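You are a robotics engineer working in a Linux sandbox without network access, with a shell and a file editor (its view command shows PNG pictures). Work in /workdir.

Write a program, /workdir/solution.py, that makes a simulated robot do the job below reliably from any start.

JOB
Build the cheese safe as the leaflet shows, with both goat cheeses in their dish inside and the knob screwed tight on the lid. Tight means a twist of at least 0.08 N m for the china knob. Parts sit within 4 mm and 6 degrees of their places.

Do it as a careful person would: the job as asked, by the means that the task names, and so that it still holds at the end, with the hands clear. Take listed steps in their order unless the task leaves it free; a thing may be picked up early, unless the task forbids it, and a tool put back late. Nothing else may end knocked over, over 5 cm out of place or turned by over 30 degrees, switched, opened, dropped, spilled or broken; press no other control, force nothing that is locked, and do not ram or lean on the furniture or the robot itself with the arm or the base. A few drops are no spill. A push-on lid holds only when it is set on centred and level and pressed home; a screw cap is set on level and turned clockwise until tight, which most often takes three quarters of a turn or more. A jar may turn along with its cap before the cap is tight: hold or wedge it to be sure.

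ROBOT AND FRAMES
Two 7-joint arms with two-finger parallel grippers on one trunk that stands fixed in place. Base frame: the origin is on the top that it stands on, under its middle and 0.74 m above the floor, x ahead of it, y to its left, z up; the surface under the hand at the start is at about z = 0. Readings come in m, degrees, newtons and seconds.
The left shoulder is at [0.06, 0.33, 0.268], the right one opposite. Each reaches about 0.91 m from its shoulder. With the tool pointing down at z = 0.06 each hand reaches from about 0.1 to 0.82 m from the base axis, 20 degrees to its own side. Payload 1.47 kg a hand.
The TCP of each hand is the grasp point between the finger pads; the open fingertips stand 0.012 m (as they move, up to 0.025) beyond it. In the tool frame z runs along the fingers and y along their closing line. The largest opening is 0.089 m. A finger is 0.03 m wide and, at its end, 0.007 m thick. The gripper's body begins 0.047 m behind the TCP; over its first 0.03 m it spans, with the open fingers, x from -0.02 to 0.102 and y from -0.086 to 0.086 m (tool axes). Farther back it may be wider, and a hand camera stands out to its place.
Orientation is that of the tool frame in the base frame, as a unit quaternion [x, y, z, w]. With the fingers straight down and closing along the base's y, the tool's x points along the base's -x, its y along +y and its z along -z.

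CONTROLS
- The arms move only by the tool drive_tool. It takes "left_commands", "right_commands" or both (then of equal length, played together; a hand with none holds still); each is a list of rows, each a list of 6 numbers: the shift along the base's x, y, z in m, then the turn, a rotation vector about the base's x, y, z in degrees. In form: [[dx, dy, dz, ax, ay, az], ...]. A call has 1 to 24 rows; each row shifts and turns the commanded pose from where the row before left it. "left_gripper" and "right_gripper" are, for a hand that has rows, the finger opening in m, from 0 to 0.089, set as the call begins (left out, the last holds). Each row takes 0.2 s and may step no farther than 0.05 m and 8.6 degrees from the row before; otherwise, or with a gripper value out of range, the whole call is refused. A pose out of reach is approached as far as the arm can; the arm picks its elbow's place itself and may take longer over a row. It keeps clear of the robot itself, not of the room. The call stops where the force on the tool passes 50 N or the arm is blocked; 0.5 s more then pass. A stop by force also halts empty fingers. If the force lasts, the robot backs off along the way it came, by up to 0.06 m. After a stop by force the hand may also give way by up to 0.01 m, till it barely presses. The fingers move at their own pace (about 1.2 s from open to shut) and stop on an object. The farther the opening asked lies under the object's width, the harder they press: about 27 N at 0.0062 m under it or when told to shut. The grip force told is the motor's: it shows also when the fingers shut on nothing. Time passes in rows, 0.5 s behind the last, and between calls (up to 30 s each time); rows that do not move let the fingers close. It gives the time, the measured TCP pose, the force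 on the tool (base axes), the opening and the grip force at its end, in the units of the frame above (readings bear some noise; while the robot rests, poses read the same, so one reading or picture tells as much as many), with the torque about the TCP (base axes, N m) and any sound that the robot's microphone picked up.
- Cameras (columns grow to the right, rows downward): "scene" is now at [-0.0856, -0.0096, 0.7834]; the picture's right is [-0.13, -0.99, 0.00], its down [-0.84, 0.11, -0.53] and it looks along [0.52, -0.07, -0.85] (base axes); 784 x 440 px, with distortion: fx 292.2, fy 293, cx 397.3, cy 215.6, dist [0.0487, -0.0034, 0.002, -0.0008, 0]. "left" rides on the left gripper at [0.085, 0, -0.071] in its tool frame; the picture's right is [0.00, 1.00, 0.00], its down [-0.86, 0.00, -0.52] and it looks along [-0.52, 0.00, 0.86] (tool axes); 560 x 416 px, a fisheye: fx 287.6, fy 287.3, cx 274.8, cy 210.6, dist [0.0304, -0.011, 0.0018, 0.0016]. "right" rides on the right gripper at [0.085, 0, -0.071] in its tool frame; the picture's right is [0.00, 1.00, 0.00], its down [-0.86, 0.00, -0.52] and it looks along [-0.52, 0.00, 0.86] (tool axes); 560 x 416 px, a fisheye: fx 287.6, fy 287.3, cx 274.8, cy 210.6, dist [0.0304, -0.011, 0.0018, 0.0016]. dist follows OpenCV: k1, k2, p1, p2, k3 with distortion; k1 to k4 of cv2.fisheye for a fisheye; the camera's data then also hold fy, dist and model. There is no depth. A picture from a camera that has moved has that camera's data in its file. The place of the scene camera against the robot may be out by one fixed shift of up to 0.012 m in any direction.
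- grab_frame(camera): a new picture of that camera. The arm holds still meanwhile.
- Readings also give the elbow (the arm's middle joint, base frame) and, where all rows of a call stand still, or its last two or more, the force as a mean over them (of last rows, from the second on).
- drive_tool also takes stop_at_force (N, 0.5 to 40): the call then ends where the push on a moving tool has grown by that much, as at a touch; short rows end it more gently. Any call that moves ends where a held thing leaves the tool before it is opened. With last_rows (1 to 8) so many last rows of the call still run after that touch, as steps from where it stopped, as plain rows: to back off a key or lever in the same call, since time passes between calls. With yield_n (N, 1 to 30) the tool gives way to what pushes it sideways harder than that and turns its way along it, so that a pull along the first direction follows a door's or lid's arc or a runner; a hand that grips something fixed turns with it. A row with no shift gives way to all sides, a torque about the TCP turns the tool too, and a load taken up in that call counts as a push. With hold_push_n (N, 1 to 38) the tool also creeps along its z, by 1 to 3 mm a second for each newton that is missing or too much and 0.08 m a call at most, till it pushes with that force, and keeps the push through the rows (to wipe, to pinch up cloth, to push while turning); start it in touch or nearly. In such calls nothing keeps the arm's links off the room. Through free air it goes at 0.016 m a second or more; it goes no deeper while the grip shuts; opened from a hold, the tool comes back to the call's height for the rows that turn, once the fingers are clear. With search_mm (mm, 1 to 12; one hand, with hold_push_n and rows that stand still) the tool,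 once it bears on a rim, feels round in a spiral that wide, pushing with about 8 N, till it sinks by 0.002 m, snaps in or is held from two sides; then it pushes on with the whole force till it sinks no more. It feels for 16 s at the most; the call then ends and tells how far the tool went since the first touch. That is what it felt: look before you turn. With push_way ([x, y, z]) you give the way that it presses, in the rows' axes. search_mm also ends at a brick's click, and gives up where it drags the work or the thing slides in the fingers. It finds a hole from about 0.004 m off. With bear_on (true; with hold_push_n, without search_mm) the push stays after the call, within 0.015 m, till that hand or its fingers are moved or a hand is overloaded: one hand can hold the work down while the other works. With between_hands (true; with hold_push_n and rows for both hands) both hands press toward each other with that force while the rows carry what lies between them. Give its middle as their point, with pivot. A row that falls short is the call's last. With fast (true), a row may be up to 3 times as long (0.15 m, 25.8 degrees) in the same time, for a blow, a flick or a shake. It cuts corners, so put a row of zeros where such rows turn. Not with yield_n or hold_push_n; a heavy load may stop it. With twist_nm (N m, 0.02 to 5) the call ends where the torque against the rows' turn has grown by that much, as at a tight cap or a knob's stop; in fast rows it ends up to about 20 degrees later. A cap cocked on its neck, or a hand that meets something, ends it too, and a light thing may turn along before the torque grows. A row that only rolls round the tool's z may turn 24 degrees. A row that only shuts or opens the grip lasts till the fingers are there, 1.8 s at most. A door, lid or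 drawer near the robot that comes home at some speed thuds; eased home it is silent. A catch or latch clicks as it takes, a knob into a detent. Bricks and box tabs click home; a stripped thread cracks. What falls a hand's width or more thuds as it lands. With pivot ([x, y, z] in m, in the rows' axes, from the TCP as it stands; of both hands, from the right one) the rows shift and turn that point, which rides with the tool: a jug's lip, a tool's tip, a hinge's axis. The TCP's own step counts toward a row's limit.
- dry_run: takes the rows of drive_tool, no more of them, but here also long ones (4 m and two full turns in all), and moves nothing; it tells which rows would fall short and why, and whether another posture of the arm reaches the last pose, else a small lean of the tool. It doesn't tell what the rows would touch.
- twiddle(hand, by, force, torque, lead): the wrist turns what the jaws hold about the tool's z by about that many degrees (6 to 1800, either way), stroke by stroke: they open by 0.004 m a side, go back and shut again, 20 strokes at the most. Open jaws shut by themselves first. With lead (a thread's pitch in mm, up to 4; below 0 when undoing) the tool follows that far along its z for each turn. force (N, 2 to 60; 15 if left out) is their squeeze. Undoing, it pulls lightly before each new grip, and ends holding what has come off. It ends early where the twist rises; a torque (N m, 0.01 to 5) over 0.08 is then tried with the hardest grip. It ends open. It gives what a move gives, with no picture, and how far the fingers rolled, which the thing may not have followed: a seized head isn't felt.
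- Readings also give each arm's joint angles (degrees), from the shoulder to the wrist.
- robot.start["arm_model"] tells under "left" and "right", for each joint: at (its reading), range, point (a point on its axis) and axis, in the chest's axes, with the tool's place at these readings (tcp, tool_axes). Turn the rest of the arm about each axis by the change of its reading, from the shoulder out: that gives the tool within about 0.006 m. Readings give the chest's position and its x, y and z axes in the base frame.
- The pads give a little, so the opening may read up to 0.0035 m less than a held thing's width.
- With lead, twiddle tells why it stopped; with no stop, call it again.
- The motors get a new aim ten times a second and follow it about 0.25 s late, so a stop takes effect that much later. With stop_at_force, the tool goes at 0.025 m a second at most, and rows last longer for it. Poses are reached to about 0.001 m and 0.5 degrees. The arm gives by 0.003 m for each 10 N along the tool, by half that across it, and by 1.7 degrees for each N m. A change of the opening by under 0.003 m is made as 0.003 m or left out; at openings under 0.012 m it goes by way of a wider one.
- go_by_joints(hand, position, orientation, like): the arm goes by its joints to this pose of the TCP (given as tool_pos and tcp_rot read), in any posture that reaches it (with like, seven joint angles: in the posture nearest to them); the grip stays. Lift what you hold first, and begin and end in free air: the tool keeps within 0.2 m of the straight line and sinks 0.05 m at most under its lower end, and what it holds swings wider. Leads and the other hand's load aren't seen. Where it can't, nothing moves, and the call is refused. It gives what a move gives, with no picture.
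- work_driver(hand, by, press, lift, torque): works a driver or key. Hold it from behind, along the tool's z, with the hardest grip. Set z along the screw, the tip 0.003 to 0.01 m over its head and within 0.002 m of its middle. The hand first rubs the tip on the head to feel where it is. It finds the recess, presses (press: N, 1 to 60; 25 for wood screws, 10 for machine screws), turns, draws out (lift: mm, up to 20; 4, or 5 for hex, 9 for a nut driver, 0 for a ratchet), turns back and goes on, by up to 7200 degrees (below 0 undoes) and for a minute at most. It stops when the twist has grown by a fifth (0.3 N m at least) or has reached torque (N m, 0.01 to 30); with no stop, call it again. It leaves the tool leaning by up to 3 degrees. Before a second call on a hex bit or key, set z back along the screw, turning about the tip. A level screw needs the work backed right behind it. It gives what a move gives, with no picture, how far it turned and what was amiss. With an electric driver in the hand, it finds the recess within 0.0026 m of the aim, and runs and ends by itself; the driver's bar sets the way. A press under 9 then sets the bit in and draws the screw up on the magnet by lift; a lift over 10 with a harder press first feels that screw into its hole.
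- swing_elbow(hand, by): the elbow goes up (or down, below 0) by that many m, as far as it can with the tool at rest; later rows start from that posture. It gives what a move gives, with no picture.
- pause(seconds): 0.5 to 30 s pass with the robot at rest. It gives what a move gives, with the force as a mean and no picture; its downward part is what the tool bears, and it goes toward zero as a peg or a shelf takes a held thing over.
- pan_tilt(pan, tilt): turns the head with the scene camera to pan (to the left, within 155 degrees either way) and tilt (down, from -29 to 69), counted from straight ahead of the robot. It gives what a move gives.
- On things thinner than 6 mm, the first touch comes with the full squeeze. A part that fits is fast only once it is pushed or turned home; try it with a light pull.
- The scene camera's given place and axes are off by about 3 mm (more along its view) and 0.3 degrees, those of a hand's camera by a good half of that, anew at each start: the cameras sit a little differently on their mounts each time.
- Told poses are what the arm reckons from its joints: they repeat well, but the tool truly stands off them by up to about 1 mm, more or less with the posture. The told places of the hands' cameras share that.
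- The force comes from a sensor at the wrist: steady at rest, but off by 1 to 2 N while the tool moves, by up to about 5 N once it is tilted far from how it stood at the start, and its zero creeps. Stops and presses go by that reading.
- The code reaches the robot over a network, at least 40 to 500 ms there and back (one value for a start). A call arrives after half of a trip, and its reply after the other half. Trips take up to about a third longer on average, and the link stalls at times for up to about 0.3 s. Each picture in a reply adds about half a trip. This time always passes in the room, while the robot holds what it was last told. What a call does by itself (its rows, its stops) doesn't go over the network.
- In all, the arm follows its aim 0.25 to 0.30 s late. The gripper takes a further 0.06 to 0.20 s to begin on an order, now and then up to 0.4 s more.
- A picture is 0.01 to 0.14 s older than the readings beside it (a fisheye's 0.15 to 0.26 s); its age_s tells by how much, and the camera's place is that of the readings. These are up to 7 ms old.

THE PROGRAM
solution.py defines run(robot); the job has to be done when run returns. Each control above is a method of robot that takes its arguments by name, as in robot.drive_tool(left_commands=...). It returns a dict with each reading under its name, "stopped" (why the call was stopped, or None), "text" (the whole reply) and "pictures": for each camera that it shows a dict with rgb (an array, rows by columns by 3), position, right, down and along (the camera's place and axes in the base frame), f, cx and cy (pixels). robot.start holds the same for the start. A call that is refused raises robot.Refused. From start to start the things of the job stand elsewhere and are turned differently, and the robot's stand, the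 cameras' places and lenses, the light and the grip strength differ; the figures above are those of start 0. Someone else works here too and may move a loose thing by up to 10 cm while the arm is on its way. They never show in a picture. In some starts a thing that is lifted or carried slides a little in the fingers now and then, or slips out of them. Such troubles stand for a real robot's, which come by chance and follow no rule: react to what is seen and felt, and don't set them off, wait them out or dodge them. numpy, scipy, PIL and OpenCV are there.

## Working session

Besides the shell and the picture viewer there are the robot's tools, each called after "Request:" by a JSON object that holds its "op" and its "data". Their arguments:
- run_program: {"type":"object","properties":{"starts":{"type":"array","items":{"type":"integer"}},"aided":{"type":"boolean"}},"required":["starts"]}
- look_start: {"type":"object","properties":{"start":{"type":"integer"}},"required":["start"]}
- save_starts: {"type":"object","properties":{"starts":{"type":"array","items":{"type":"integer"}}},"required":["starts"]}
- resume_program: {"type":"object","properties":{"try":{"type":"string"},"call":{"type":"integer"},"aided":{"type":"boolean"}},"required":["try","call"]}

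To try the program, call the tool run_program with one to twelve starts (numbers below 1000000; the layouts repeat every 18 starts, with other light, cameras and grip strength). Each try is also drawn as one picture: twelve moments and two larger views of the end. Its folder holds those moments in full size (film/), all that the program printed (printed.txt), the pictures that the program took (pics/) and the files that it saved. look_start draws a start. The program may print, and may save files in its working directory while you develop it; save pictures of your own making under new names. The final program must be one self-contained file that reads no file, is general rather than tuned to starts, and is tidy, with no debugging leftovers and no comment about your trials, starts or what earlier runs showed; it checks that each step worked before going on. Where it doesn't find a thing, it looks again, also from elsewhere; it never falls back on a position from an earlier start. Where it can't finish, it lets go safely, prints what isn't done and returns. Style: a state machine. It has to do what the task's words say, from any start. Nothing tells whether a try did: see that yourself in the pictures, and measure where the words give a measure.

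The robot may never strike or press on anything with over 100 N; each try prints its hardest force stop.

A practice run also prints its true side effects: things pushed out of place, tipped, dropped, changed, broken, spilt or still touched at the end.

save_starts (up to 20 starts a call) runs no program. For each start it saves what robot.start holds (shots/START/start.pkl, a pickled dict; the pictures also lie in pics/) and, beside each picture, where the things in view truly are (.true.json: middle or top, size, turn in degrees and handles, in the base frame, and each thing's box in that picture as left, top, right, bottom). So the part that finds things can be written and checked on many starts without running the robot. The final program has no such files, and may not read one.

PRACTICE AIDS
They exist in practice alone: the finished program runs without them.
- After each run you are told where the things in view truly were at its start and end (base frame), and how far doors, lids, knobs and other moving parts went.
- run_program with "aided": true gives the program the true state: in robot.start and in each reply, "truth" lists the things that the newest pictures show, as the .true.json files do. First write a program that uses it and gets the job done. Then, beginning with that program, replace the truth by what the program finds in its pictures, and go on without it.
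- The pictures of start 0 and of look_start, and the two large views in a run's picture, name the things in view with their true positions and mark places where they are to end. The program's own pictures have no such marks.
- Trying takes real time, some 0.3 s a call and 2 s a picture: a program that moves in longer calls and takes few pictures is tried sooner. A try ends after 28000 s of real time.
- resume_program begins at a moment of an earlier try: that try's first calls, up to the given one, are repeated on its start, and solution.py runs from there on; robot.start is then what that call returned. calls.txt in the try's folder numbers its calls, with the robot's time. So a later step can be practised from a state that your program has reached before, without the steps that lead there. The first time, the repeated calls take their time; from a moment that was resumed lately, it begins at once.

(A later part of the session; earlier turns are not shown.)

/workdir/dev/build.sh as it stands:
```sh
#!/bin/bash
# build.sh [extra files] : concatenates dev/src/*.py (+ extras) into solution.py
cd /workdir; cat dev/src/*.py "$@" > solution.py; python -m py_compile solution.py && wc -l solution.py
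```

```bash
cd /workdir
grep -v '^SURVEY t' runs/018_start11/printed.txt | cut -c1-170 | head -190
```

```text
JOB t=144 right dish [ 284.5 -133.6   11.4] -> place 0 pick [298.3  41.2  40.  135.4   0.    0. ] put [477.2  45.   50.1 130.4   0.    0. ]
   see dish #13 0.76 [-0.2  0.3 -0.4 -0. ]
   see dish #14 0.66 [-0.2  0.  -0.   0.2]
   see dish #15 0.60 [-0.4 -0.2  0.3 -0. ]
   load #16 0.61 [ 0.5  0.2 -0.8 -0.  -0.6  0.1] w 56.2 F 27.5
   load #17 0.59 [ 0.2  0.  -0.4 -0.   0.2  0. ] w 56.2 F 27.5
   load #18 0.61 [ 0.1 -0.  -0.1 -0.   0.   0. ] w 56.2 F 27.8
   see base #18 0.38 [-0.6  0.4  0.5  0.2]
   feel try 1 touch [-0.3  0.6 -0.1 -0.2 -0.1  0. ] F [-0.4 -1.1  2.6] t 189.2
   see base #19 0.54 [ 0.   0.2  0.4 -0.1]
   see dish #19 0.83 [0.1 0.7 0.1 0.1]
The dish is in place.
JOB t=195 right cheese [ 357.1 -312.1   12.3] -> place 2 pick [297.6   3.4  45.8 176.6   0.    0. ] put [460.   47.7  64.5 187.9   0.    0. ]
   see cheese #20 0.82 [ 0.8  0.2 -0.3 -0. ]
   see cheese #21 0.72 [-0.4 -0.  -0.2 -0. ]
   see cheese #22 0.59 [-0.3 -0.1 -0.2 -0. ]
   load #23 0.86 [ 0.3  0.3 -0.7 -0.   0.3 -0. ] w 43.6 F 3.6
   load #24 0.77 [ 0.3  0.2 -0.4 -0.   0.1 -0. ] w 43.6 F 3.8
   load #25 0.67 [-0.   0.   0.1 -0.   0.2  0. ] w 43.6 F 3.8
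   see dish #25 0.69 [-0.1 -0.4  0.1 -0. ]
   feel try 1 touch [-0.  -0.1 -0.1 -0.  -0.1  0.1] F [-0.5 -0.7  2.8] t 241.8
   see dish #26 0.81 [ 0.1  0.3 -0.  -0.1]
   see cheese #26 0.95 [-0.6  1.1  0.1  0. ]
The cheese is in place.
JOB t=262 left cheese [ 238.5 -343.7   12.3] -> place 1 pick [696.9 -75.2  45.8 165.2   0.    0. ] put [488.2 -41.6  64.6 187.1   0.    0. ]
APPROACH: the left hand did not get where it was sent
   unreachable 11 [697.  -75.2  45.6 165.2   0.    0. ] left hand would fall short: row 10 (row 10: the arm would meet the other arm; short by 0.006 m and 0.0 degrees; an
   unreachable 11 [697.  -75.2  45.6 195.2   0.    0. ] left hand would fall short: row 10 (row 10: the arm would meet the other arm; short by 0.007 m and 1.0 degrees; no
   unreachable 11 [697.  -75.2  45.6 135.2   0.    0. ] left hand would fall short: row 10 (row 10: the arm would meet the other arm; short by 0.009 m and 1.0 degrees; no
   unreachable 11 [697.  -75.2  45.6 225.2   0.    0. ] left hand would fall short: row 10 (row 10: the arm would meet the other arm; short by 0.009 m and 1.0 degrees; no
   unreachable 11 [697.  -75.2  45.6 105.2   0.    0. ] left hand would fall short: row 10 (row 10: the arm would meet the other arm; short by 0.008 m and 1.0 degrees; no
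   unreachable 11 [697.  -75.2  45.6 255.2   0.    0. ] left hand would fall short: row 10 (row 10: the arm would meet the other arm; short by 0.009 m and 1.0 degrees; no
   unreachable 11 [697.  -75.2  45.6  75.2   0.    0. ] left hand would fall short: row 10, 11 (row 10: the arm would meet the other arm; short by 0.009 m and 1.0 degrees
   unreachable 11 [697.  -75.2  45.6 285.2   0.    0. ] left hand would fall short: row 10 (row 10: the arm would meet the other arm; short by 0.009 m and 1.0 degrees; no
JOB t=349 left cheese [ 238.5 -343.7   12.1] -> place 1 pick [690.2 -75.   48.6 165.    0.    0. ] put [481.7 -41.7  67.6 187.4   0.    0. ]
   see cheese #33 0.81 [ 0.4 -2.4 -0.4  0. ]
   see cheese #34 0.82 [-0.2  0.4 -0.3 -0. ]
   see cheese #35 0.79 [-0.   0.3 -0.2  0. ]
   load #36 0.67 [-0.4  0.1 -0.  -0.  -0.1  0. ] w 43.6 F 6.3
   load #37 0.90 [-0.2 -0.   0.4  0.  -0.  -0. ] w 43.6 F 6.7
   load #38 0.88 [ 0.1  0.   0.  -0.   0.3  0. ] w 43.6 F 6.5
   see dish #38 0.73 [ 0.6 -1.  -0.1 -0.2]
   feel try 1 touch [ 0.5  0.4 -0.4 -0.3  0.   0.1] F [-0.7  0.9  2.8] t 406.2
   see dish #39 0.65 [ 0.2  0.2 -0.1  0.1]
   see cheese #39 0.90 [ 0.8  0.3 -0.1  0. ]
The cheese is in place.
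JOB t=411 left post [274.9 209.9  11.6] -> place 4 pick [246.2 -29.2 112.6 208.4   0.    0. ] put [374.2 -44.4 107.9 129.7   0.    0. ]
   see post #40 0.77 [ 1.  -0.3 -0.1  1.1]
   see post #41 0.66 [-0.8  0.  -0.2 -1.3]
   see post #42 0.67 [-0.5 -0.3 -0.1  2.5]
   load #43 0.89 [ 0.1  0.2 -1.  -0.1  0.2 -0. ] w 20.2 F 28.2
   load #44 0.76 [-0.9  0.1  1.  -0.  -0.   0. ] w 20.2 F 28.4
   load #45 0.74 [ 0.2  0.   0.2 -0.1  0.3  0. ] w 20.2 F 28.5
   see base #45 0.62 [ 0.9 -0.4 -0.4  0. ]
   feel try 1 free [-1.1 -1.1 16.7 -0.2 -0.1  0.1] F [-0.3  0.2 -0.7] t 453.2
   feel try 1 touch [-0.7 -1.1 -0.1 -0.3 -0.   0.1] F [-1.   1.2  5. ] t 460.2
   see base #46 0.62 [-0.1 -0.5 -0.1  0.2]
   see post #46 0.59 [-0.6 -0.1 -0.1 -0.5]
The post is in place.
JOB t=466 left post [274.7 269.9  11.5] -> place 3 pick [222.9 -15.7 112.5 195.5   0.    0. ] put [499.9 -33.3 107.4 118.8   0.    0. ]
   see post #47 0.75 [ 1.1 -0.  -0.3  0.3]
   see post #48 0.69 [-0.6 -0.  -0.2  0.1]
   see post #49 0.73 [-0.5 -0.4  0.   0.6]
   load #50 0.87 [ 1.5  0.4 -0.5 -0.1  0.7  0. ] w 20.2 F 27.6
   load #51 0.74 [-0.3  0.1  0.4 -0.   0.2  0. ] w 20.2 F 27.7
   load #52 0.78 [-0.  -0.   0.2 -0.   0.2  0. ] w 20.2 F 27.7
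   see base #52 0.70 [-0.7 -0.1  0.5 -0.1]
   feel try 1 free [ 1.4 -1.2 17.9 -0.1  0.   0.2] F [ 0.   0.  -0.3] t 506.8
   feel try 1 touch [ 0.3 -1.  -0.7 -0.3  0.   0.2] F [0.9 0.9 4.6] t 514.0
   see base #53 0.63 [-0.1  0.2  0.1  0.1]
   see post #53 0.64 [-0.1  0.7 -0.1 -0.2]
The post is in place.
JOB t=520 left post [274.8 329.9  11.3] -> place 5 pick [214.8  -0.  112.3 179.6   0.    0. ] put [453.3 -55.2 108.  230.7   0.    0. ]
   see post #54 0.76 [ 0.9 -0.1 -0.1  0.9]
   see post #55 0.69 [-1.  -0.1 -0.3 -0.8]
   see post #56 0.74 [-0.4 -0.2 -0.2  1.2]
   load #57 0.84 [ 2.2 -0.1 -1.7  0.1  1.  -0. ] w 20.2 F 28.2
   load #58 0.83 [ 0.8  0.   1.6  0.  -0.1  0. ] w 20.2 F 28.1
   load #59 0.80 [ 0.1  0.  -0.1  0.  -0.   0. ] w 20.2 F 27.4
   see base #59 0.55 [ 0.5  0.1 -0.6 -0.1]
   feel try 1 touch [-0.9  0.6 17.6 -0.1 -0.2  0.2] F [ 0.7 -1.   0.9] t 563.1
   feel try 2 touch [-0.9  0.5 17.5 -0.2 -0.3  0.1] F [ 1.1 -1.5  2.9] t 565.5
   feel try 3 free [-1.2  0.7 15.9 -0.  -0.3  0.2] F [ 1.4 -0.1 -0.6] t 567.9
   ! 570.1 stopped in row 7 (left hand): the force on the tool changed by as much as was asked; the commanded pose now lies on the row's line, as far along as the tool go
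   feel try 3 touch [-1.6 -0.2  0.6  0.1  0.3  0.2] F [-0.4  1.4  4.6] t 572.5
   see base #60 0.57 [ 0.1 -0.  -0.3  0.1]
   see post #60 0.71 [-0.6 -0.3 -0.1  0.4]
The post is in place.
JOB t=578 left post [274.7 389.7  11.5] -> place 6 pick [222.9  15.5 112.5 254.4   0.    0. ] put [560.9 -43.2 107.1 128.6   0.    0. ]
   see post #61 0.89 [ 0.6  0.8  0.1 -0. ]
   see post #62 0.80 [ 0.4 -0.4  0.   0.5]
   see post #63 0.76 [-0.  -1.2 -0.5 -0.8]
   load #64 0.85 [ 0.4  0.1  0.6  0.   0.3 -0. ] w 20.2 F 27.6
   load #65 0.70 [-0.1  0.3  1.4 -0.1 -0.   0. ] w 20.2 F 28.0
   load #66 0.80 [-0.2 -0.1  0.5  0.   0.2  0. ] w 20.2 F 28.4
   see base #66 0.78 [-0.3  0.4  0.4  0. ]
   feel try 1 touch [ 0.4 -0.2 17.2  0.   0.2 -0. ] F [-0.7 -0.2  0.9] t 627.4
   feel try 2 touch [ 0.2 -0.5 16.8  0.2  0.3 -0. ] F [-0.7  0.4  1.2] t 633.5
   feel try 3 touch [ 0.3 -0.9 17.7  0.2  0.2 -0. ] F [-0.8  0.2  1. ] t 638.3
   feel try 4 free [ 0.9 -0.1 17.6  0.   0.3 -0. ] F [ 0.2 -0.8 -0.5] t 644.2
   feel try 4 touch [ 0.8 -0.   0.   0.   0.2 -0. ] F [-0.7 -0.6  3.5] t 652.5
   see base #67 0.72 [-0.5 -0.  -0.3 -0. ]
   see post #67 0.64 [ 0.2 -0.   0.  -0.5]
The post is in place.
JOB t=658 left long panel [404.9 355.2  11.6] -> place 7 pick [345.8   4.2 105.2 265.4   0.    0. ] put [434.6 -38.1 119.9 213.5   0.    0. ]
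   see long panel #68 0.72 [ 0.3 -2.1 -0.1  0.4]
   see long panel #69 0.60 [ 0.4 -1.  -0.1  0.1]
   see long panel #70 0.68 [-0.1  0.7 -0.3 -0.1]
   load #71 0.92 [-2.5  0.5 12.1 -0.  -0.5  0. ] w 5.8 F 26.6
   load #72 0.84 [ 2.3 -0.5 -0.2 -0.   1.5 -0. ] w 5.8 F 27.1
   load #73 0.84 [-0.3  0.   0.2 -0.1 -0.1  0. ] w 5.8 F 26.8
   see base #73 0.48 [ 1.  -0.2  0.2 -0.2]
   feel try 1 free [ 0.6  1.4 89.   0.1  2.3  0.3] F [ 0.5 -0.1 -0.5] t 709.4
   ! 710.9 stopped in row 4 (left hand): the force on the tool changed by as much as was asked; the commanded pose now lies on the row's line, as far along as the tool go
   feel try 1 touch [ 2.4  0.6 85.9  0.   1.8  0.4] F [-0.1 -0.1  3.8] t 714.5
   feel try 2 free [-1.   1.9 88.  -0.   2.8 -0.3] F [ 0.2 -0.3 -0.6] t 716.9
   ! 718.4 stopped in row 4 (left hand): the force on the tool changed by as much as was asked; the commanded pose now lies on the row's line, as far along as the tool go
   feel try 2 touch [ 0.2  1.2 85.2 -0.1  2.3 -0.2] F [ 0.3 -0.3  4.1] t 722.0
   feel try 3 free [-0.7  0.  86.9 -0.1  2.7 -0.2] F [ 0.9 -0.1 -0.9] t 724.4
   ! 725.8 stopped in row 3 (left hand): the force on the tool changed by as much as was asked; the commanded pose now lies on the row's line, as far along as the tool go
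   feel try 3 touch [ 0.6 -0.9 84.6 -0.2  1.9 -0.2] F [ 0.  -0.2  3.7] t 729.4
   feel try 4 free [-0.8  2.6 86.5  0.5  2.5 -0.2] F [ 0.6 -0.6 -0.7] t 731.8
   ! 733.3 stopped in row 3 (left hand): the force on the tool changed by as much as was asked; the commanded pose now lies on the row's line, as far along as the tool go
   feel try 4 touch [ 0.5  2.3 83.4  0.2  2.1 -0. ] F [-0.1 -0.5  3.5] t 736.9
   feel try 5 free [-1.6 -1.7 85.9 -0.1  3.2  0.5] F [ 0.6 -0.4 -0.8] t 739.5
   ! 740.9 stopped in row 3 (left hand): the force on the tool changed by as much as was asked; the commanded pose now lies on the row's line, as far along as the tool go
   feel try 5 touch [ 0.6 -2.3 82.3 -0.3  2.1  0.5] F [-0.4 -0.6  3.7] t 745.7
   feel try 6 free [-0.7  2.9 84.5  0.1  2.6 -0.5] F [ 0.2 -0.4 -0.7] t 748.3
   ! 749.7 stopped in row 3 (left hand): the force on the tool changed by as much as was asked; the commanded pose now lies on the row's line, as far along as the tool go
   feel try 6 touch [ 1.   2.  80.7  0.3  1.8 -0.5] F [-0.2  0.   3.7] t 754.5
   feel try 7 free [ 0.5 -1.4 83.3  0.1  1.9  0.1] F [ 0.1 -0.2 -1.1] t 757.2
   ! 758.7 stopped in row 4 (left hand): the force on the tool changed by as much as was asked; the commanded pose now lies on the row's line, as far along as the tool go
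   feel try 7 touch [ 1.4 -1.6 79.   0.2  1.5  0.1] F [-0.3 -0.2  3.6] t 762.3
   load #74 0.80 [ 4.9 -0.1 -4.7  0.1  4.1 -0. ] w 5.8 F 27.1
   see base #74 0.48 [-0.1 -0.5 -0.   0.1]
   feel try 8 touch [-0.5  1.2 89.1 -0.   2.3  0.2] F [ 0.1 -0.3  0.5] t 785.2
   feel try 9 free [-0.7  2.  89.8 -0.1  2.5  0.2] F [ 0.4 -0.4 -0.1] t 790.0
   ! 791.4 stopped in row 3 (left hand): the force on the tool changed by as much as was asked; the commanded pose now lies on the row's line, as far along as the tool go
   feel try 9 touch [ 0.   1.2 86.9 -0.2  2.2  0.2] F [-0.1 -0.9  2.2] t 794.9
   feel try 10 free [-0.4 -1.3 89.3 -0.2  3.   0.2] F [ 0.  -0.3 -0.6] t 797.4
   ! 798.9 stopped in row 4 (left hand): the force on the tool changed by as much as was asked; the commanded pose now lies on the row's line, as far along as the tool go
   feel try 10 touch [ 0.8 -1.1 85.2 -0.3  2.2  0.2] F [-0.2 -0.7  2.2] t 802.5
   feel try 11 free [ 0.1  2.  88.1  0.3  2.5 -0.3] F [-0.1 -0.4 -0.8] t 805.0
   ! 806.4 stopped in row 4 (left hand): the force on the tool changed by as much as was asked; the commanded pose now lies on the row's line, as far along as the tool go
   feel try 11 touch [ 0.2  1.9 83.1  0.1  2.  -0.3] F [ 0.1 -0.4  2.2] t 810.0
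   feel try 12 free [ 0.2 -0.8 84.8  0.1  2.4  0.3] F [ 0.  -0.4 -0.6] t 812.6
   ! 814.1 stopped in row 3 (left hand): the force on the tool changed by as much as was asked; the commanded pose now lies on the row's line, as far along as the tool go
   feel try 12 touch [ 1.8 -1.7 81.7 -0.   1.6  0.3] F [-0.3 -0.6  4.1] t 817.7
   feel try 13 free [ 0.3  2.6 83.5  0.2  2.5 -0.1] F [-0.2 -0.7 -0.8] t 820.3
   ! 821.7 stopped in row 3 (left hand): the force on the tool changed by as much as was asked; the commanded pose now lies on the row's line, as far along as the tool go
   feel try 13 touch [ 1.8  1.5 81.1 -0.   1.7 -0.1] F [-0.5 -0.5  4.2] t 825.3
   feel try 14 free [-0.  -1.2 83.3  0.2  2.4 -0.1] F [-0.1 -0.5 -0.6] t 828.0
   ! 829.4 stopped in row 4 (left hand): the force on the tool changed by as much as was asked; the commanded pose now lies on the row's line, as far along as the tool go
   feel try 14 touch [ 0.4 -1.6 78.8  0.1  2.  -0.3] F [-0.6 -0.7  2.2] t 833.0
   load #75 0.75 [ 3.8 -0.1 -0.5  0.1  2.8 -0. ] w 5.8 F 27.1
   see base #75 0.60 [ 0.2  0.7 -0.   0. ]
   feel try 15 touch [ 1.3 -0.  90.  -0.1  2.1  0.3] F [-0.5 -0.6  1.9] t 855.8
   feel try 16 touch [ 1.2  1.  90.5 -0.1  2.3  0.3] F [-0.4 -0.5  2.2] t 861.8
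   feel try 17 touch [ 0.9 -0.4 90.1  0.1  2.1  0.3] F [-0.4 -0.5  1.8] t 867.8
   feel try 18 touch [ 0.6  1.7 90.6  0.   2.4  0.3] F [-0.2 -0.5  2.1] t 873.8
   feel try 19 touch [ 0.9 -0.7 90.6  0.   2.4  0.3] F [-0.6 -0.7  2.6] t 881.1
   feel try 20 touch [ 1.5  1.6 90.5 -0.2  2.2  0.3] F [-0.7 -0.8  3.9] t 888.3
   feel try 21 free [ 0.1 -1.2 90.3 -0.2  2.2  0.3] F [ 0.3 -1.3 -0.3] t 894.5
   ! 895.9 stopped in row 3 (left hand): the force on the tool changed by as much as was asked; the commanded pose now lies on the row's line, as far along as the tool go
   feel try 21 touch [ 2.3 -2.5 88.7 -0.3  1.6  0.3] F [ 0.  -0.3  4.4] t 899.5
   load #76 0.81 [ 2.3  0.  -1.3  0.   2.4 -0. ] w 5.8 F 27.0
   see base #76 0.55 [ 0.1 -0.1  0.3 -0.1]
   feel try 22 touch [-0.3  0.6 93.   0.2  2.4 -0.3] F [ 0.2 -1.1  1.1] t 917.1
   feel try 23 touch [-0.7  1.8 93.   0.3  2.6 -0.2] F [-0.4 -0.7  1. ] t 922.2
   feel try 24 touch [-0.4  0.  93.   0.2  2.5 -0.3] F [ 0.1 -1.1  0.7] t 927.0
   feel try 25 touch [ 0.1  1.9 93.   0.3  2.5 -0.2] F [-0.1 -0.7  0.5] t 931.7
   feel try 26 touch [-0.2 -0.7 92.8  0.3  2.5 -0.2] F [-0.2 -0.9  1.5] t 937.8
   feel try 27 touch [-0.1  2.1 92.9  0.3  2.4 -0.2] F [-0.1 -0.9  0.6] t 942.6
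   feel try 28 touch [ 0.1 -1.5 92.9  0.1  2.4 -0.2] F [-0.2 -0.7  2.2] t 948.8
INSERT: the long panel does not go into its place
   load #77 0.85 [ 2.4  0.6  5.5 -0.1  1.8  0.1] w 5.8 F 26.9
   load #78 0.89 [ 0.5  0.1  0.5 -0.   0.3  0. ] w 5.8 F 26.6
   feel try 1 free [ 0.6 -0.3 -4.3 -0.3 -0.1 -0.5] F [ 0.2 -0.7 -0.6] t 976.4
   see long panel #79 0.72 [ 0.2  2.6 -0.1 -0.4]
The long panel is set down.
JOB t=981 left long panel [405.7 355.4  10.9] -> place 7 pick [346.6   4.2 104.6 265.4   0.    0. ] put [435.7 -38.  120.4 213.2   0.    0. ]
   see long panel #80 0.67 [ 0.1  2.1 -0.1  0.2]
   see long panel #81 0.70 [-0.   0.3 -0.1 -0.1]
   see long panel #82 0.70 [ 0.   0.3 -0.2  0. ]
   load #83 0.90 [-1.8  0.6 11.1 -0.1 -0.1  0.1] w 5.8 F 26.7
   load #84 0.86 [ 1.5 -0.6 -0.1  0.   1.   0. ] w 5.8 F 27.4
   load #85 0.87 [ 0.1 -0.1  0.3 -0.   0.1  0.1] w 5.8 F 26.5
   see base #85 0.55 [-0.5  0.1 -0.3  0.1]
   feel try 1 free [-0.2  1.1 88.7  0.2  2.4 -0.4] F [ 0.5 -1.  -0.4] t 1025.1
   feel try 1 free [-1.4 -0.1 -3.1 -0.2 -0.2 -0.4] F [ 0.3 -0.9 -0.2] t 1039.0
```

```bash
cd /workdir && grep -v '^SURVEY t' runs/018_start11/printed.txt | cut -c1-150 | sed -n '191,290p' | grep -v "^   ! .*changed by" ; echo ======; grep -v '^SURVEY t' runs/018_start16/printed.txt | cut -c1-200 | sed -n '14,42p'; ls -la --time-style=full-iso runs/018_start11/printed.txt runs/018_start16/printed.txt runs/018_start11/solution.py
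```

```text
   see base #86 0.39 [-0.2 -2.   0.1 -0.1]
   see long panel #86 0.75 [-0.  -0.5 -0.1  0. ]
The long panel is in place.
JOB t=1044 left long panel [504.8 354.9  10.7] -> place 8 pick [445.5   3.2 104.4 266.4   0.    0. ] put [505.4 -48.7 120.2 223.9   0.    0. ]
   see long panel #87 0.68 [ 0.6 -2.  -0.1  0.3]
   see long panel #88 0.67 [ 0.   0.1 -0.2 -0.1]
   see long panel #89 0.67 [ 0.4 -0.3 -0.2  0.1]
   load #90 0.91 [-0.2  0.7  9.4 -0.1 -0.1  0.1] w 5.8 F 27.4
   load #91 0.81 [ 1.9 -0.5  0.3 -0.   1.2 -0. ] w 5.8 F 26.6
   load #92 0.87 [-0.4 -0.1  0.3  0.  -0.2  0. ] w 5.8 F 26.9
   see base #92 0.60 [ 0.1  2.  -0.   0.2]
   feel try 1 free [-1.2 -0.4 88.8  0.1  2.1 -0.6] F [ 0.5 -1.1 -0.4] t 1090.1
   feel try 1 free [-3.2 -1.  -2.9 -0.1  0.2 -0.4] F [ 0.9 -1.3 -0.3] t 1104.1
   see base #93 0.56 [-0.1 -0.5  0.   0.1]
   see long panel #93 0.58 [-0.  -0.5 -0.1 -0.2]
The long panel is in place.
JOB t=1109 left short panel [349.8 225.4  10.5] -> place 10 pick [308.1 -19.9 104.2 109.3   0.    0. ] put [412.5 -50.3 120.3 135.8   0.    0. ]
   see short panel #94 0.55 [ 0.9 -0.8 -0.  -0.5]
   see short panel #95 0.63 [-0.6  0.3 -0.   0.5]
   see short panel #96 0.62 [ 0.1  0.2 -0.1  0.2]
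   load #97 0.62 [-1.3  0.1 -2.7  0.   0.   0. ] w 5.8 F 27.0
   load #98 0.72 [-0.5 -0.2 11.4  0.1  1.1 -0. ] w 5.8 F 27.1
   load #99 0.69 [-0.1 -0.   0.4  0.   0.2 -0. ] w 5.8 F 27.0
   see base #99 0.52 [ 0.5 -1.3 -0.3 -0. ]
   feel try 1 touch [-2.   3.1 93.4  0.2 -2.2 -0.5] F [ 0.4 -0.9  2.3] t 1147.7
   feel try 2 touch [-2.2  3.2 93.4  0.1 -2.1 -0.5] F [ 0.5 -0.8  1.4] t 1151.5
   feel try 3 touch [-1.9  2.4 93.5  0.1 -2.5 -0.5] F [ 0.8 -0.9  0.9] t 1155.2
   feel try 4 touch [-2.2  4.  93.4  0.  -2.2 -0.5] F [ 0.5 -0.7  2. ] t 1160.2
   feel try 5 touch [-2.3  1.4 93.2  0.1 -2.1 -0.5] F [ 0.8 -0.9  2.3] t 1165.4
   feel try 6 touch [-1.9  4.6 93.4  0.1 -2.5 -0.5] F [ 0.8 -1.5  0.9] t 1169.0
   feel try 7 touch [-2.   0.8 93.4  0.1 -2.3 -0.5] F [ 0.5 -1.2  2.5] t 1174.2
   load #100 0.70 [-0.1 -0.1  0.4  0.1  0.  -0. ] w 5.8 F 27.0
   see base #100 0.51 [ 0.   0.3 -0.1 -0.1]
   feel try 8 touch [-2.6  2.8 93.2  0.1 -2.2 -0.4] F [ 0.1 -1.4  1.4] t 1189.6
   feel try 9 touch [-2.9  3.4 92.8  0.1 -2.  -0.5] F [ 0.5 -0.9  1.8] t 1193.2
   feel try 10 touch [-2.4  2.2 93.2 -0.  -2.3 -0.4] F [ 0.4 -1.2  2.3] t 1197.0
   feel try 11 touch [-2.7  3.8 93.  -0.  -2.2 -0.4] F [ 0.6 -1.4  1.3] t 1200.5
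   feel try 12 touch [-3.   1.6 92.7 -0.  -2.  -0.5] F [ 0.2 -0.9  2.6] t 1205.6
   feel try 13 touch [-3.   4.7 93.4 -0.  -2.2 -0.4] F [ 0.1 -1.   2.4] t 1209.2
   feel try 14 touch [-2.8  1.1 92.8  0.4 -2.2 -0.5] F [ 0.5 -1.1  2.4] t 1214.4
   load #101 0.64 [ 0.6  0.1  0.5 -0.   0.4 -0. ] w 5.8 F 26.7
   see base #101 0.50 [-0.4 -0.3  0.1  0. ]
   feel try 15 touch [-2.5  3.3 92.7  0.4 -2.2 -0.5] F [ 0.8 -1.3  1.2] t 1229.7
   feel try 16 touch [-2.1  3.5 92.8  0.3 -2.4 -0.6] F [ 0.5 -1.2  1.9] t 1233.3
   feel try 17 touch [-2.5  2.3 92.9  0.3 -2.2 -0.6] F [ 0.6 -1.2  2.1] t 1237.1
   feel try 18 touch [-2.5  4.  92.7  0.3 -2.1 -0.6] F [ 0.5 -1.4  1.3] t 1240.7
   feel try 19 touch [-2.2  2.4 93.   0.3 -2.4 -0.6] F [ 0.5 -0.7  2.5] t 1245.7
   feel try 20 touch [-2.3  5.1 92.7  0.3 -2.2 -0.6] F [ 0.3 -1.6  2.2] t 1250.6
   feel try 21 touch [-2.4  1.2 92.7  0.2 -2.2 -0.7] F [ 0.5 -1.1  2.5] t 1255.9
   load #102 0.68 [-1.  -0.   2.4  0.   0.1 -0. ] w 5.8 F 27.1
   see base #102 0.55 [ 0.6  0.4 -0.1 -0.1]
   feel try 22 touch [-3.3  2.9 90.6  0.2 -2.3 -0.4] F [ 0.3 -1.2  2.5] t 1274.6
   feel try 23 touch [-2.9  3.8 90.5  0.2 -2.1 -0.4] F [ 0.4 -1.5  1. ] t 1278.5
   feel try 24 free [-2.9  2.4 90.6  0.2 -2.1 -0.4] F [ 0.5 -1.6  0.7] t 1282.2
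   feel try 24 touch [-3.9  2.1 89.2  0.1 -1.8 -0.4] F [ 0.2 -0.9  4.1] t 1287.2
   feel try 25 free [ 0.3  1.1 90.1  0.2 -2.4  0. ] F [ 0.7 -1.5 -0.2] t 1290.8
   feel try 25 touch [-0.5  1.1 89.3  0.1 -2.2  0. ] F [ 0.5 -0.5  4.8] t 1294.6
   feel try 26 free [ 0.8  0.1 90.2  0.1 -2.9  0. ] F [ 0.4 -1.6 -0.5] t 1298.3
   feel try 26 touch [-0.8 -1.  89.1 -0.  -2.2  0. ] F [ 0.1 -1.1  4.8] t 1303.2
   feel try 27 free [-0.4  1.8 89.2 -0.  -2.2 -0.1] F [ 0.6 -1.3 -0.4] t 1308.1
   feel try 27 touch [-0.9  1.1 87.9  0.1 -1.9 -0. ] F [ 0.6 -0.9  4.4] t 1313.1
   feel try 28 free [-0.3 -0.8 89.5  0.1 -2.4 -0.1] F [ 0.3 -1.7 -0.5] t 1315.5
   feel try 28 touch [-0.2 -1.9 87.9 -0.1 -2.3  0. ] F [ 1.  -1.   2.8] t 1318.2
INSERT: the short panel does not go into its place
   load #103 0.54 [ 6.2 -0.1 16.2  0.1  2.1  0. ] w 5.8 F 26.2
   load #104 0.55 [ 0.7  0.1  0.  -0.1  0.3  0. ] w 5.8 F 27.5
   feel try 1 free [-0.2  0.8 -3.6 -0.1 -0.3 -0.2] F [ 0.  -1.1  0.2] t 1343.3
   see short panel #105 0.39 [-0.  -2.1  0.  -1.6]
The short panel is set down.
JOB t=1348 left short panel [350.1 223.   10.5] -> place 10 pick [309.2 -20.2 104.2 108.4   0.    0. ] put [413.5 -50.3 119.9 135.6   0.    0. ]
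   see short panel #106 0.41 [-0.2 -0.2  0.  -0.8]
   see short panel #107 0.41 [-0.5 -2.2  0.   0.5]
   see short panel #108 0.37 [-0.3  0.3  0.1  0. ]
   load #109 0.48 [-2.7  0.2 -3.7  0.1 -0.4  0. ] w 5.8 F 26.5
   load #110 0.73 [-2.5 -0.4  0.3  0.2 -1.1 -0. ] w 5.8 F 26.8
   load #111 0.83 [ 1.3 -0.   5.4 -0.   2.  -0. ] w 5.8 F 27.0
   see base #111 0.48 [ 0.1 -0.5 -0.1  0.2]
   feel try 1 free [ 0.3  0.1 89.7 -0.2 -2.8 -0.2] F [ 0.3 -1.5 -0.2] t 1387.9
   feel try 1 touch [ 1.   1.4 -1.7  0.2 -0.5 -0.1] F [0.5 3.3 3.2] t 1401.9
   see base #112 0.63 [-1.3 -0.8  0.4 -0.1]
   see short panel #112 0.72 [-1.2  0.1 -0.1  0.1]
The short panel is in place.
JOB t=1407 left short panel [454.6 224.7  11.2] -> place 9 pick [408.4 -14.9 104.9 104.4   0.    0. ] put [529.1 -38.8 120.2 124.2   0.    0. ]
   see short panel #113 0.66 [-1.8 -0.5 -0.1 -0.2]
   see short panel #114 0.59 [-0.2  1.8 -0.1  0.3]
   see short panel #115 0.55 [-0.  -0.6 -0.3  0. ]
   load #116 0.59 [-0.7  0.2  0.2  0.  -0.   0. ] w 5.8 F 27.3
   ! 1430.8 stopped in row 11 (left hand): the held thing left the tool; the commanded pose is now the measured one ['heard: thud']
CARRY: stopped in row 11 (left hand): the held thing left the tool; the commanded pose is now the measured one
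CHOOSE: neither hand can get at the next part
CHOOSE: neither hand can get at the next part
CHOOSE: neither hand can get at the next part
CHOOSE: neither hand can get at the next part
CHOOSE: neither hand can get at the next part
CHOOSE: neither hand can get at the next part
======
   load #28 0.61 [-0.   0.   0.1 -0.1  0.1 -0. ] w 55.9 F 27.4
   see base #28 0.48 [-0.2  0.1 -0.5  0. ]
   feel try 1 touch [ 0.3 -1.1  1.  -0.2 -0.2  0.2] F [-0.3 -2.1  0.9] t 261.9
   see base #29 0.60 [-0.1  0.2 -0.3 -0. ]
   see dish #29 0.82 [ 0.1  0.6 -0.8 -0.2]
The dish is in place.
JOB t=266 right cheese [ 297.1 -404.5   11.9] -> place 1 pick [248.5 -17.4  45.3 167.4   0.    0. ] put [349.7  42.6  63.3 166.3   0.    0. ]
   see cheese #30 0.82 [-0.1 -0.3 -0.5 -0. ]
   see cheese #31 0.81 [-0.4  0.1 -0.4  0. ]
   see cheese #32 0.78 [-0.2  0.1 -0.2 -0. ]
   load #33 0.70 [-0.7  0.7  0.  -0.  -0.4 -0. ] w 43.3 F 2.7
   load #34 0.79 [ 0.3  0.6  1.1 -0.   0.  -0. ] w 43.3 F 3.1
   load #35 0.80 [ 0.   0.1  0.  -0.   0.1 -0. ] w 43.3 F 3.2
   see dish #35 0.70 [-0.8  0.2 -0.1  0.2]
   feel try 1 touch [ 0.9 -1.7  1.2 -0.3 -0.1 -0. ] F [ 0.6 -1.   2.3] t 306.7
   see dish #36 0.64 [ 0.6  0.2 -0.2 -0.2]
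   see cheese #36 0.90 [ 0.8  2.3 -0.2  0. ]
The cheese is in place.
JOB t=311 right cheese [ 201.3 -465.8   11.9] -> place 2 pick [196.  -43.9  45.3 193.9   0.    0. ] put [390.6  48.6  63.  190.3   0.    0. ]
   see cheese #37 0.78 [-0.7 -0.5 -0.4 -0. ]
   see cheese #38 0.81 [-0.6 -0.  -0.4  0. ]
   see cheese #39 0.81 [ 0.2  0.2 -0.4  0. ]
GRASP: the fingers did not shut on the cheese
SURVEY: the right hand did not get where it was sent
JOB t=402 right cheese [ 201.1 -466.2   11.4] -> place 2 pick [196.1 -44.   44.8 194.    0.    0. ] put [390.8  48.6  63.9 190.3   0.    0. ]
   see cheese #46 0.80 [-0.4 -0.2 -0.4 -0. ]
   see cheese #47 0.77 [-0.4  0.2 -0.3 -0. ]
   see cheese #48 0.80 [-0.1  0.  -0.1  0. ]
GRASP: the fingers did not shut on the cheese
-rw-r--r-- 1 agent agent 28046 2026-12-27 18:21:54.903942657 +0000 runs/018_start11/printed.txt
-rw-r--r-- 1 agent agent 60507 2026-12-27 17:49:16.749477047 +0000 runs/018_start11/solution.py
-rw-r--r-- 1 agent agent  8001 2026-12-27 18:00:38.971001910 +0000 runs/018_start16/printed.txt
```

View /workdir/runs/018_start11/film.png

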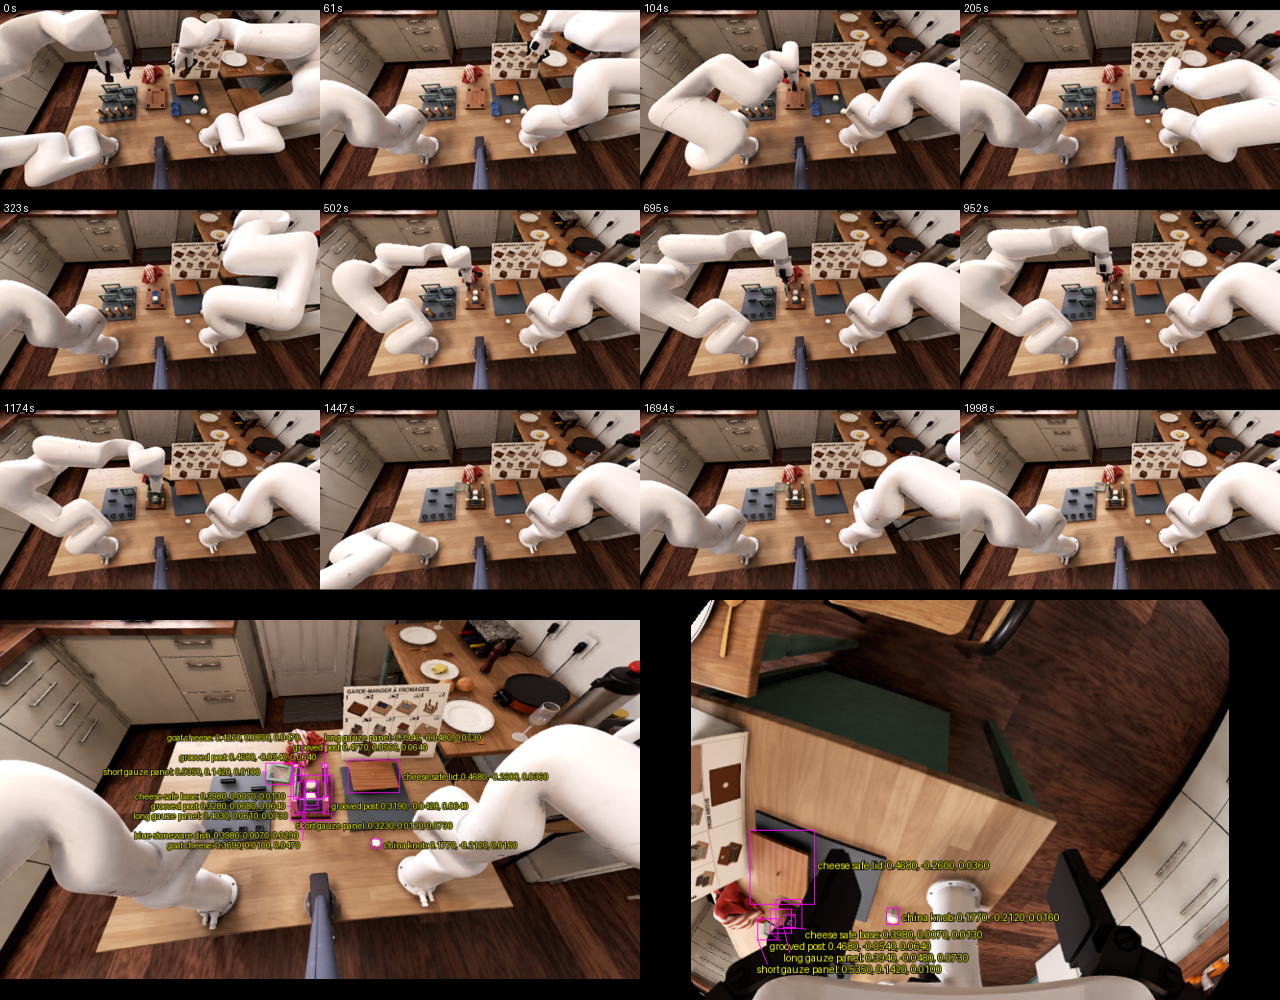

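```bash
cd /workdir && wc -l dev/src/*.py && cat dev/build.sh
```

```text
  122 dev/src/a_geom.py
  146 dev/src/b_shapes.py
  184 dev/src/c_vision.py
  161 dev/src/d_world.py
   97 dev/src/e_search.py
  112 dev/src/f_arm.py
  121 dev/src/g_plan.py
  340 dev/src/h_machine.py
 1283 total
#!/bin/bash
# build.sh [extra files] : concatenates dev/src/*.py (+ extras) into solution.py
cd /workdir; cat dev/src/*.py "$@" > solution.py; python -m py_compile solution.py && wc -l solution.py
```

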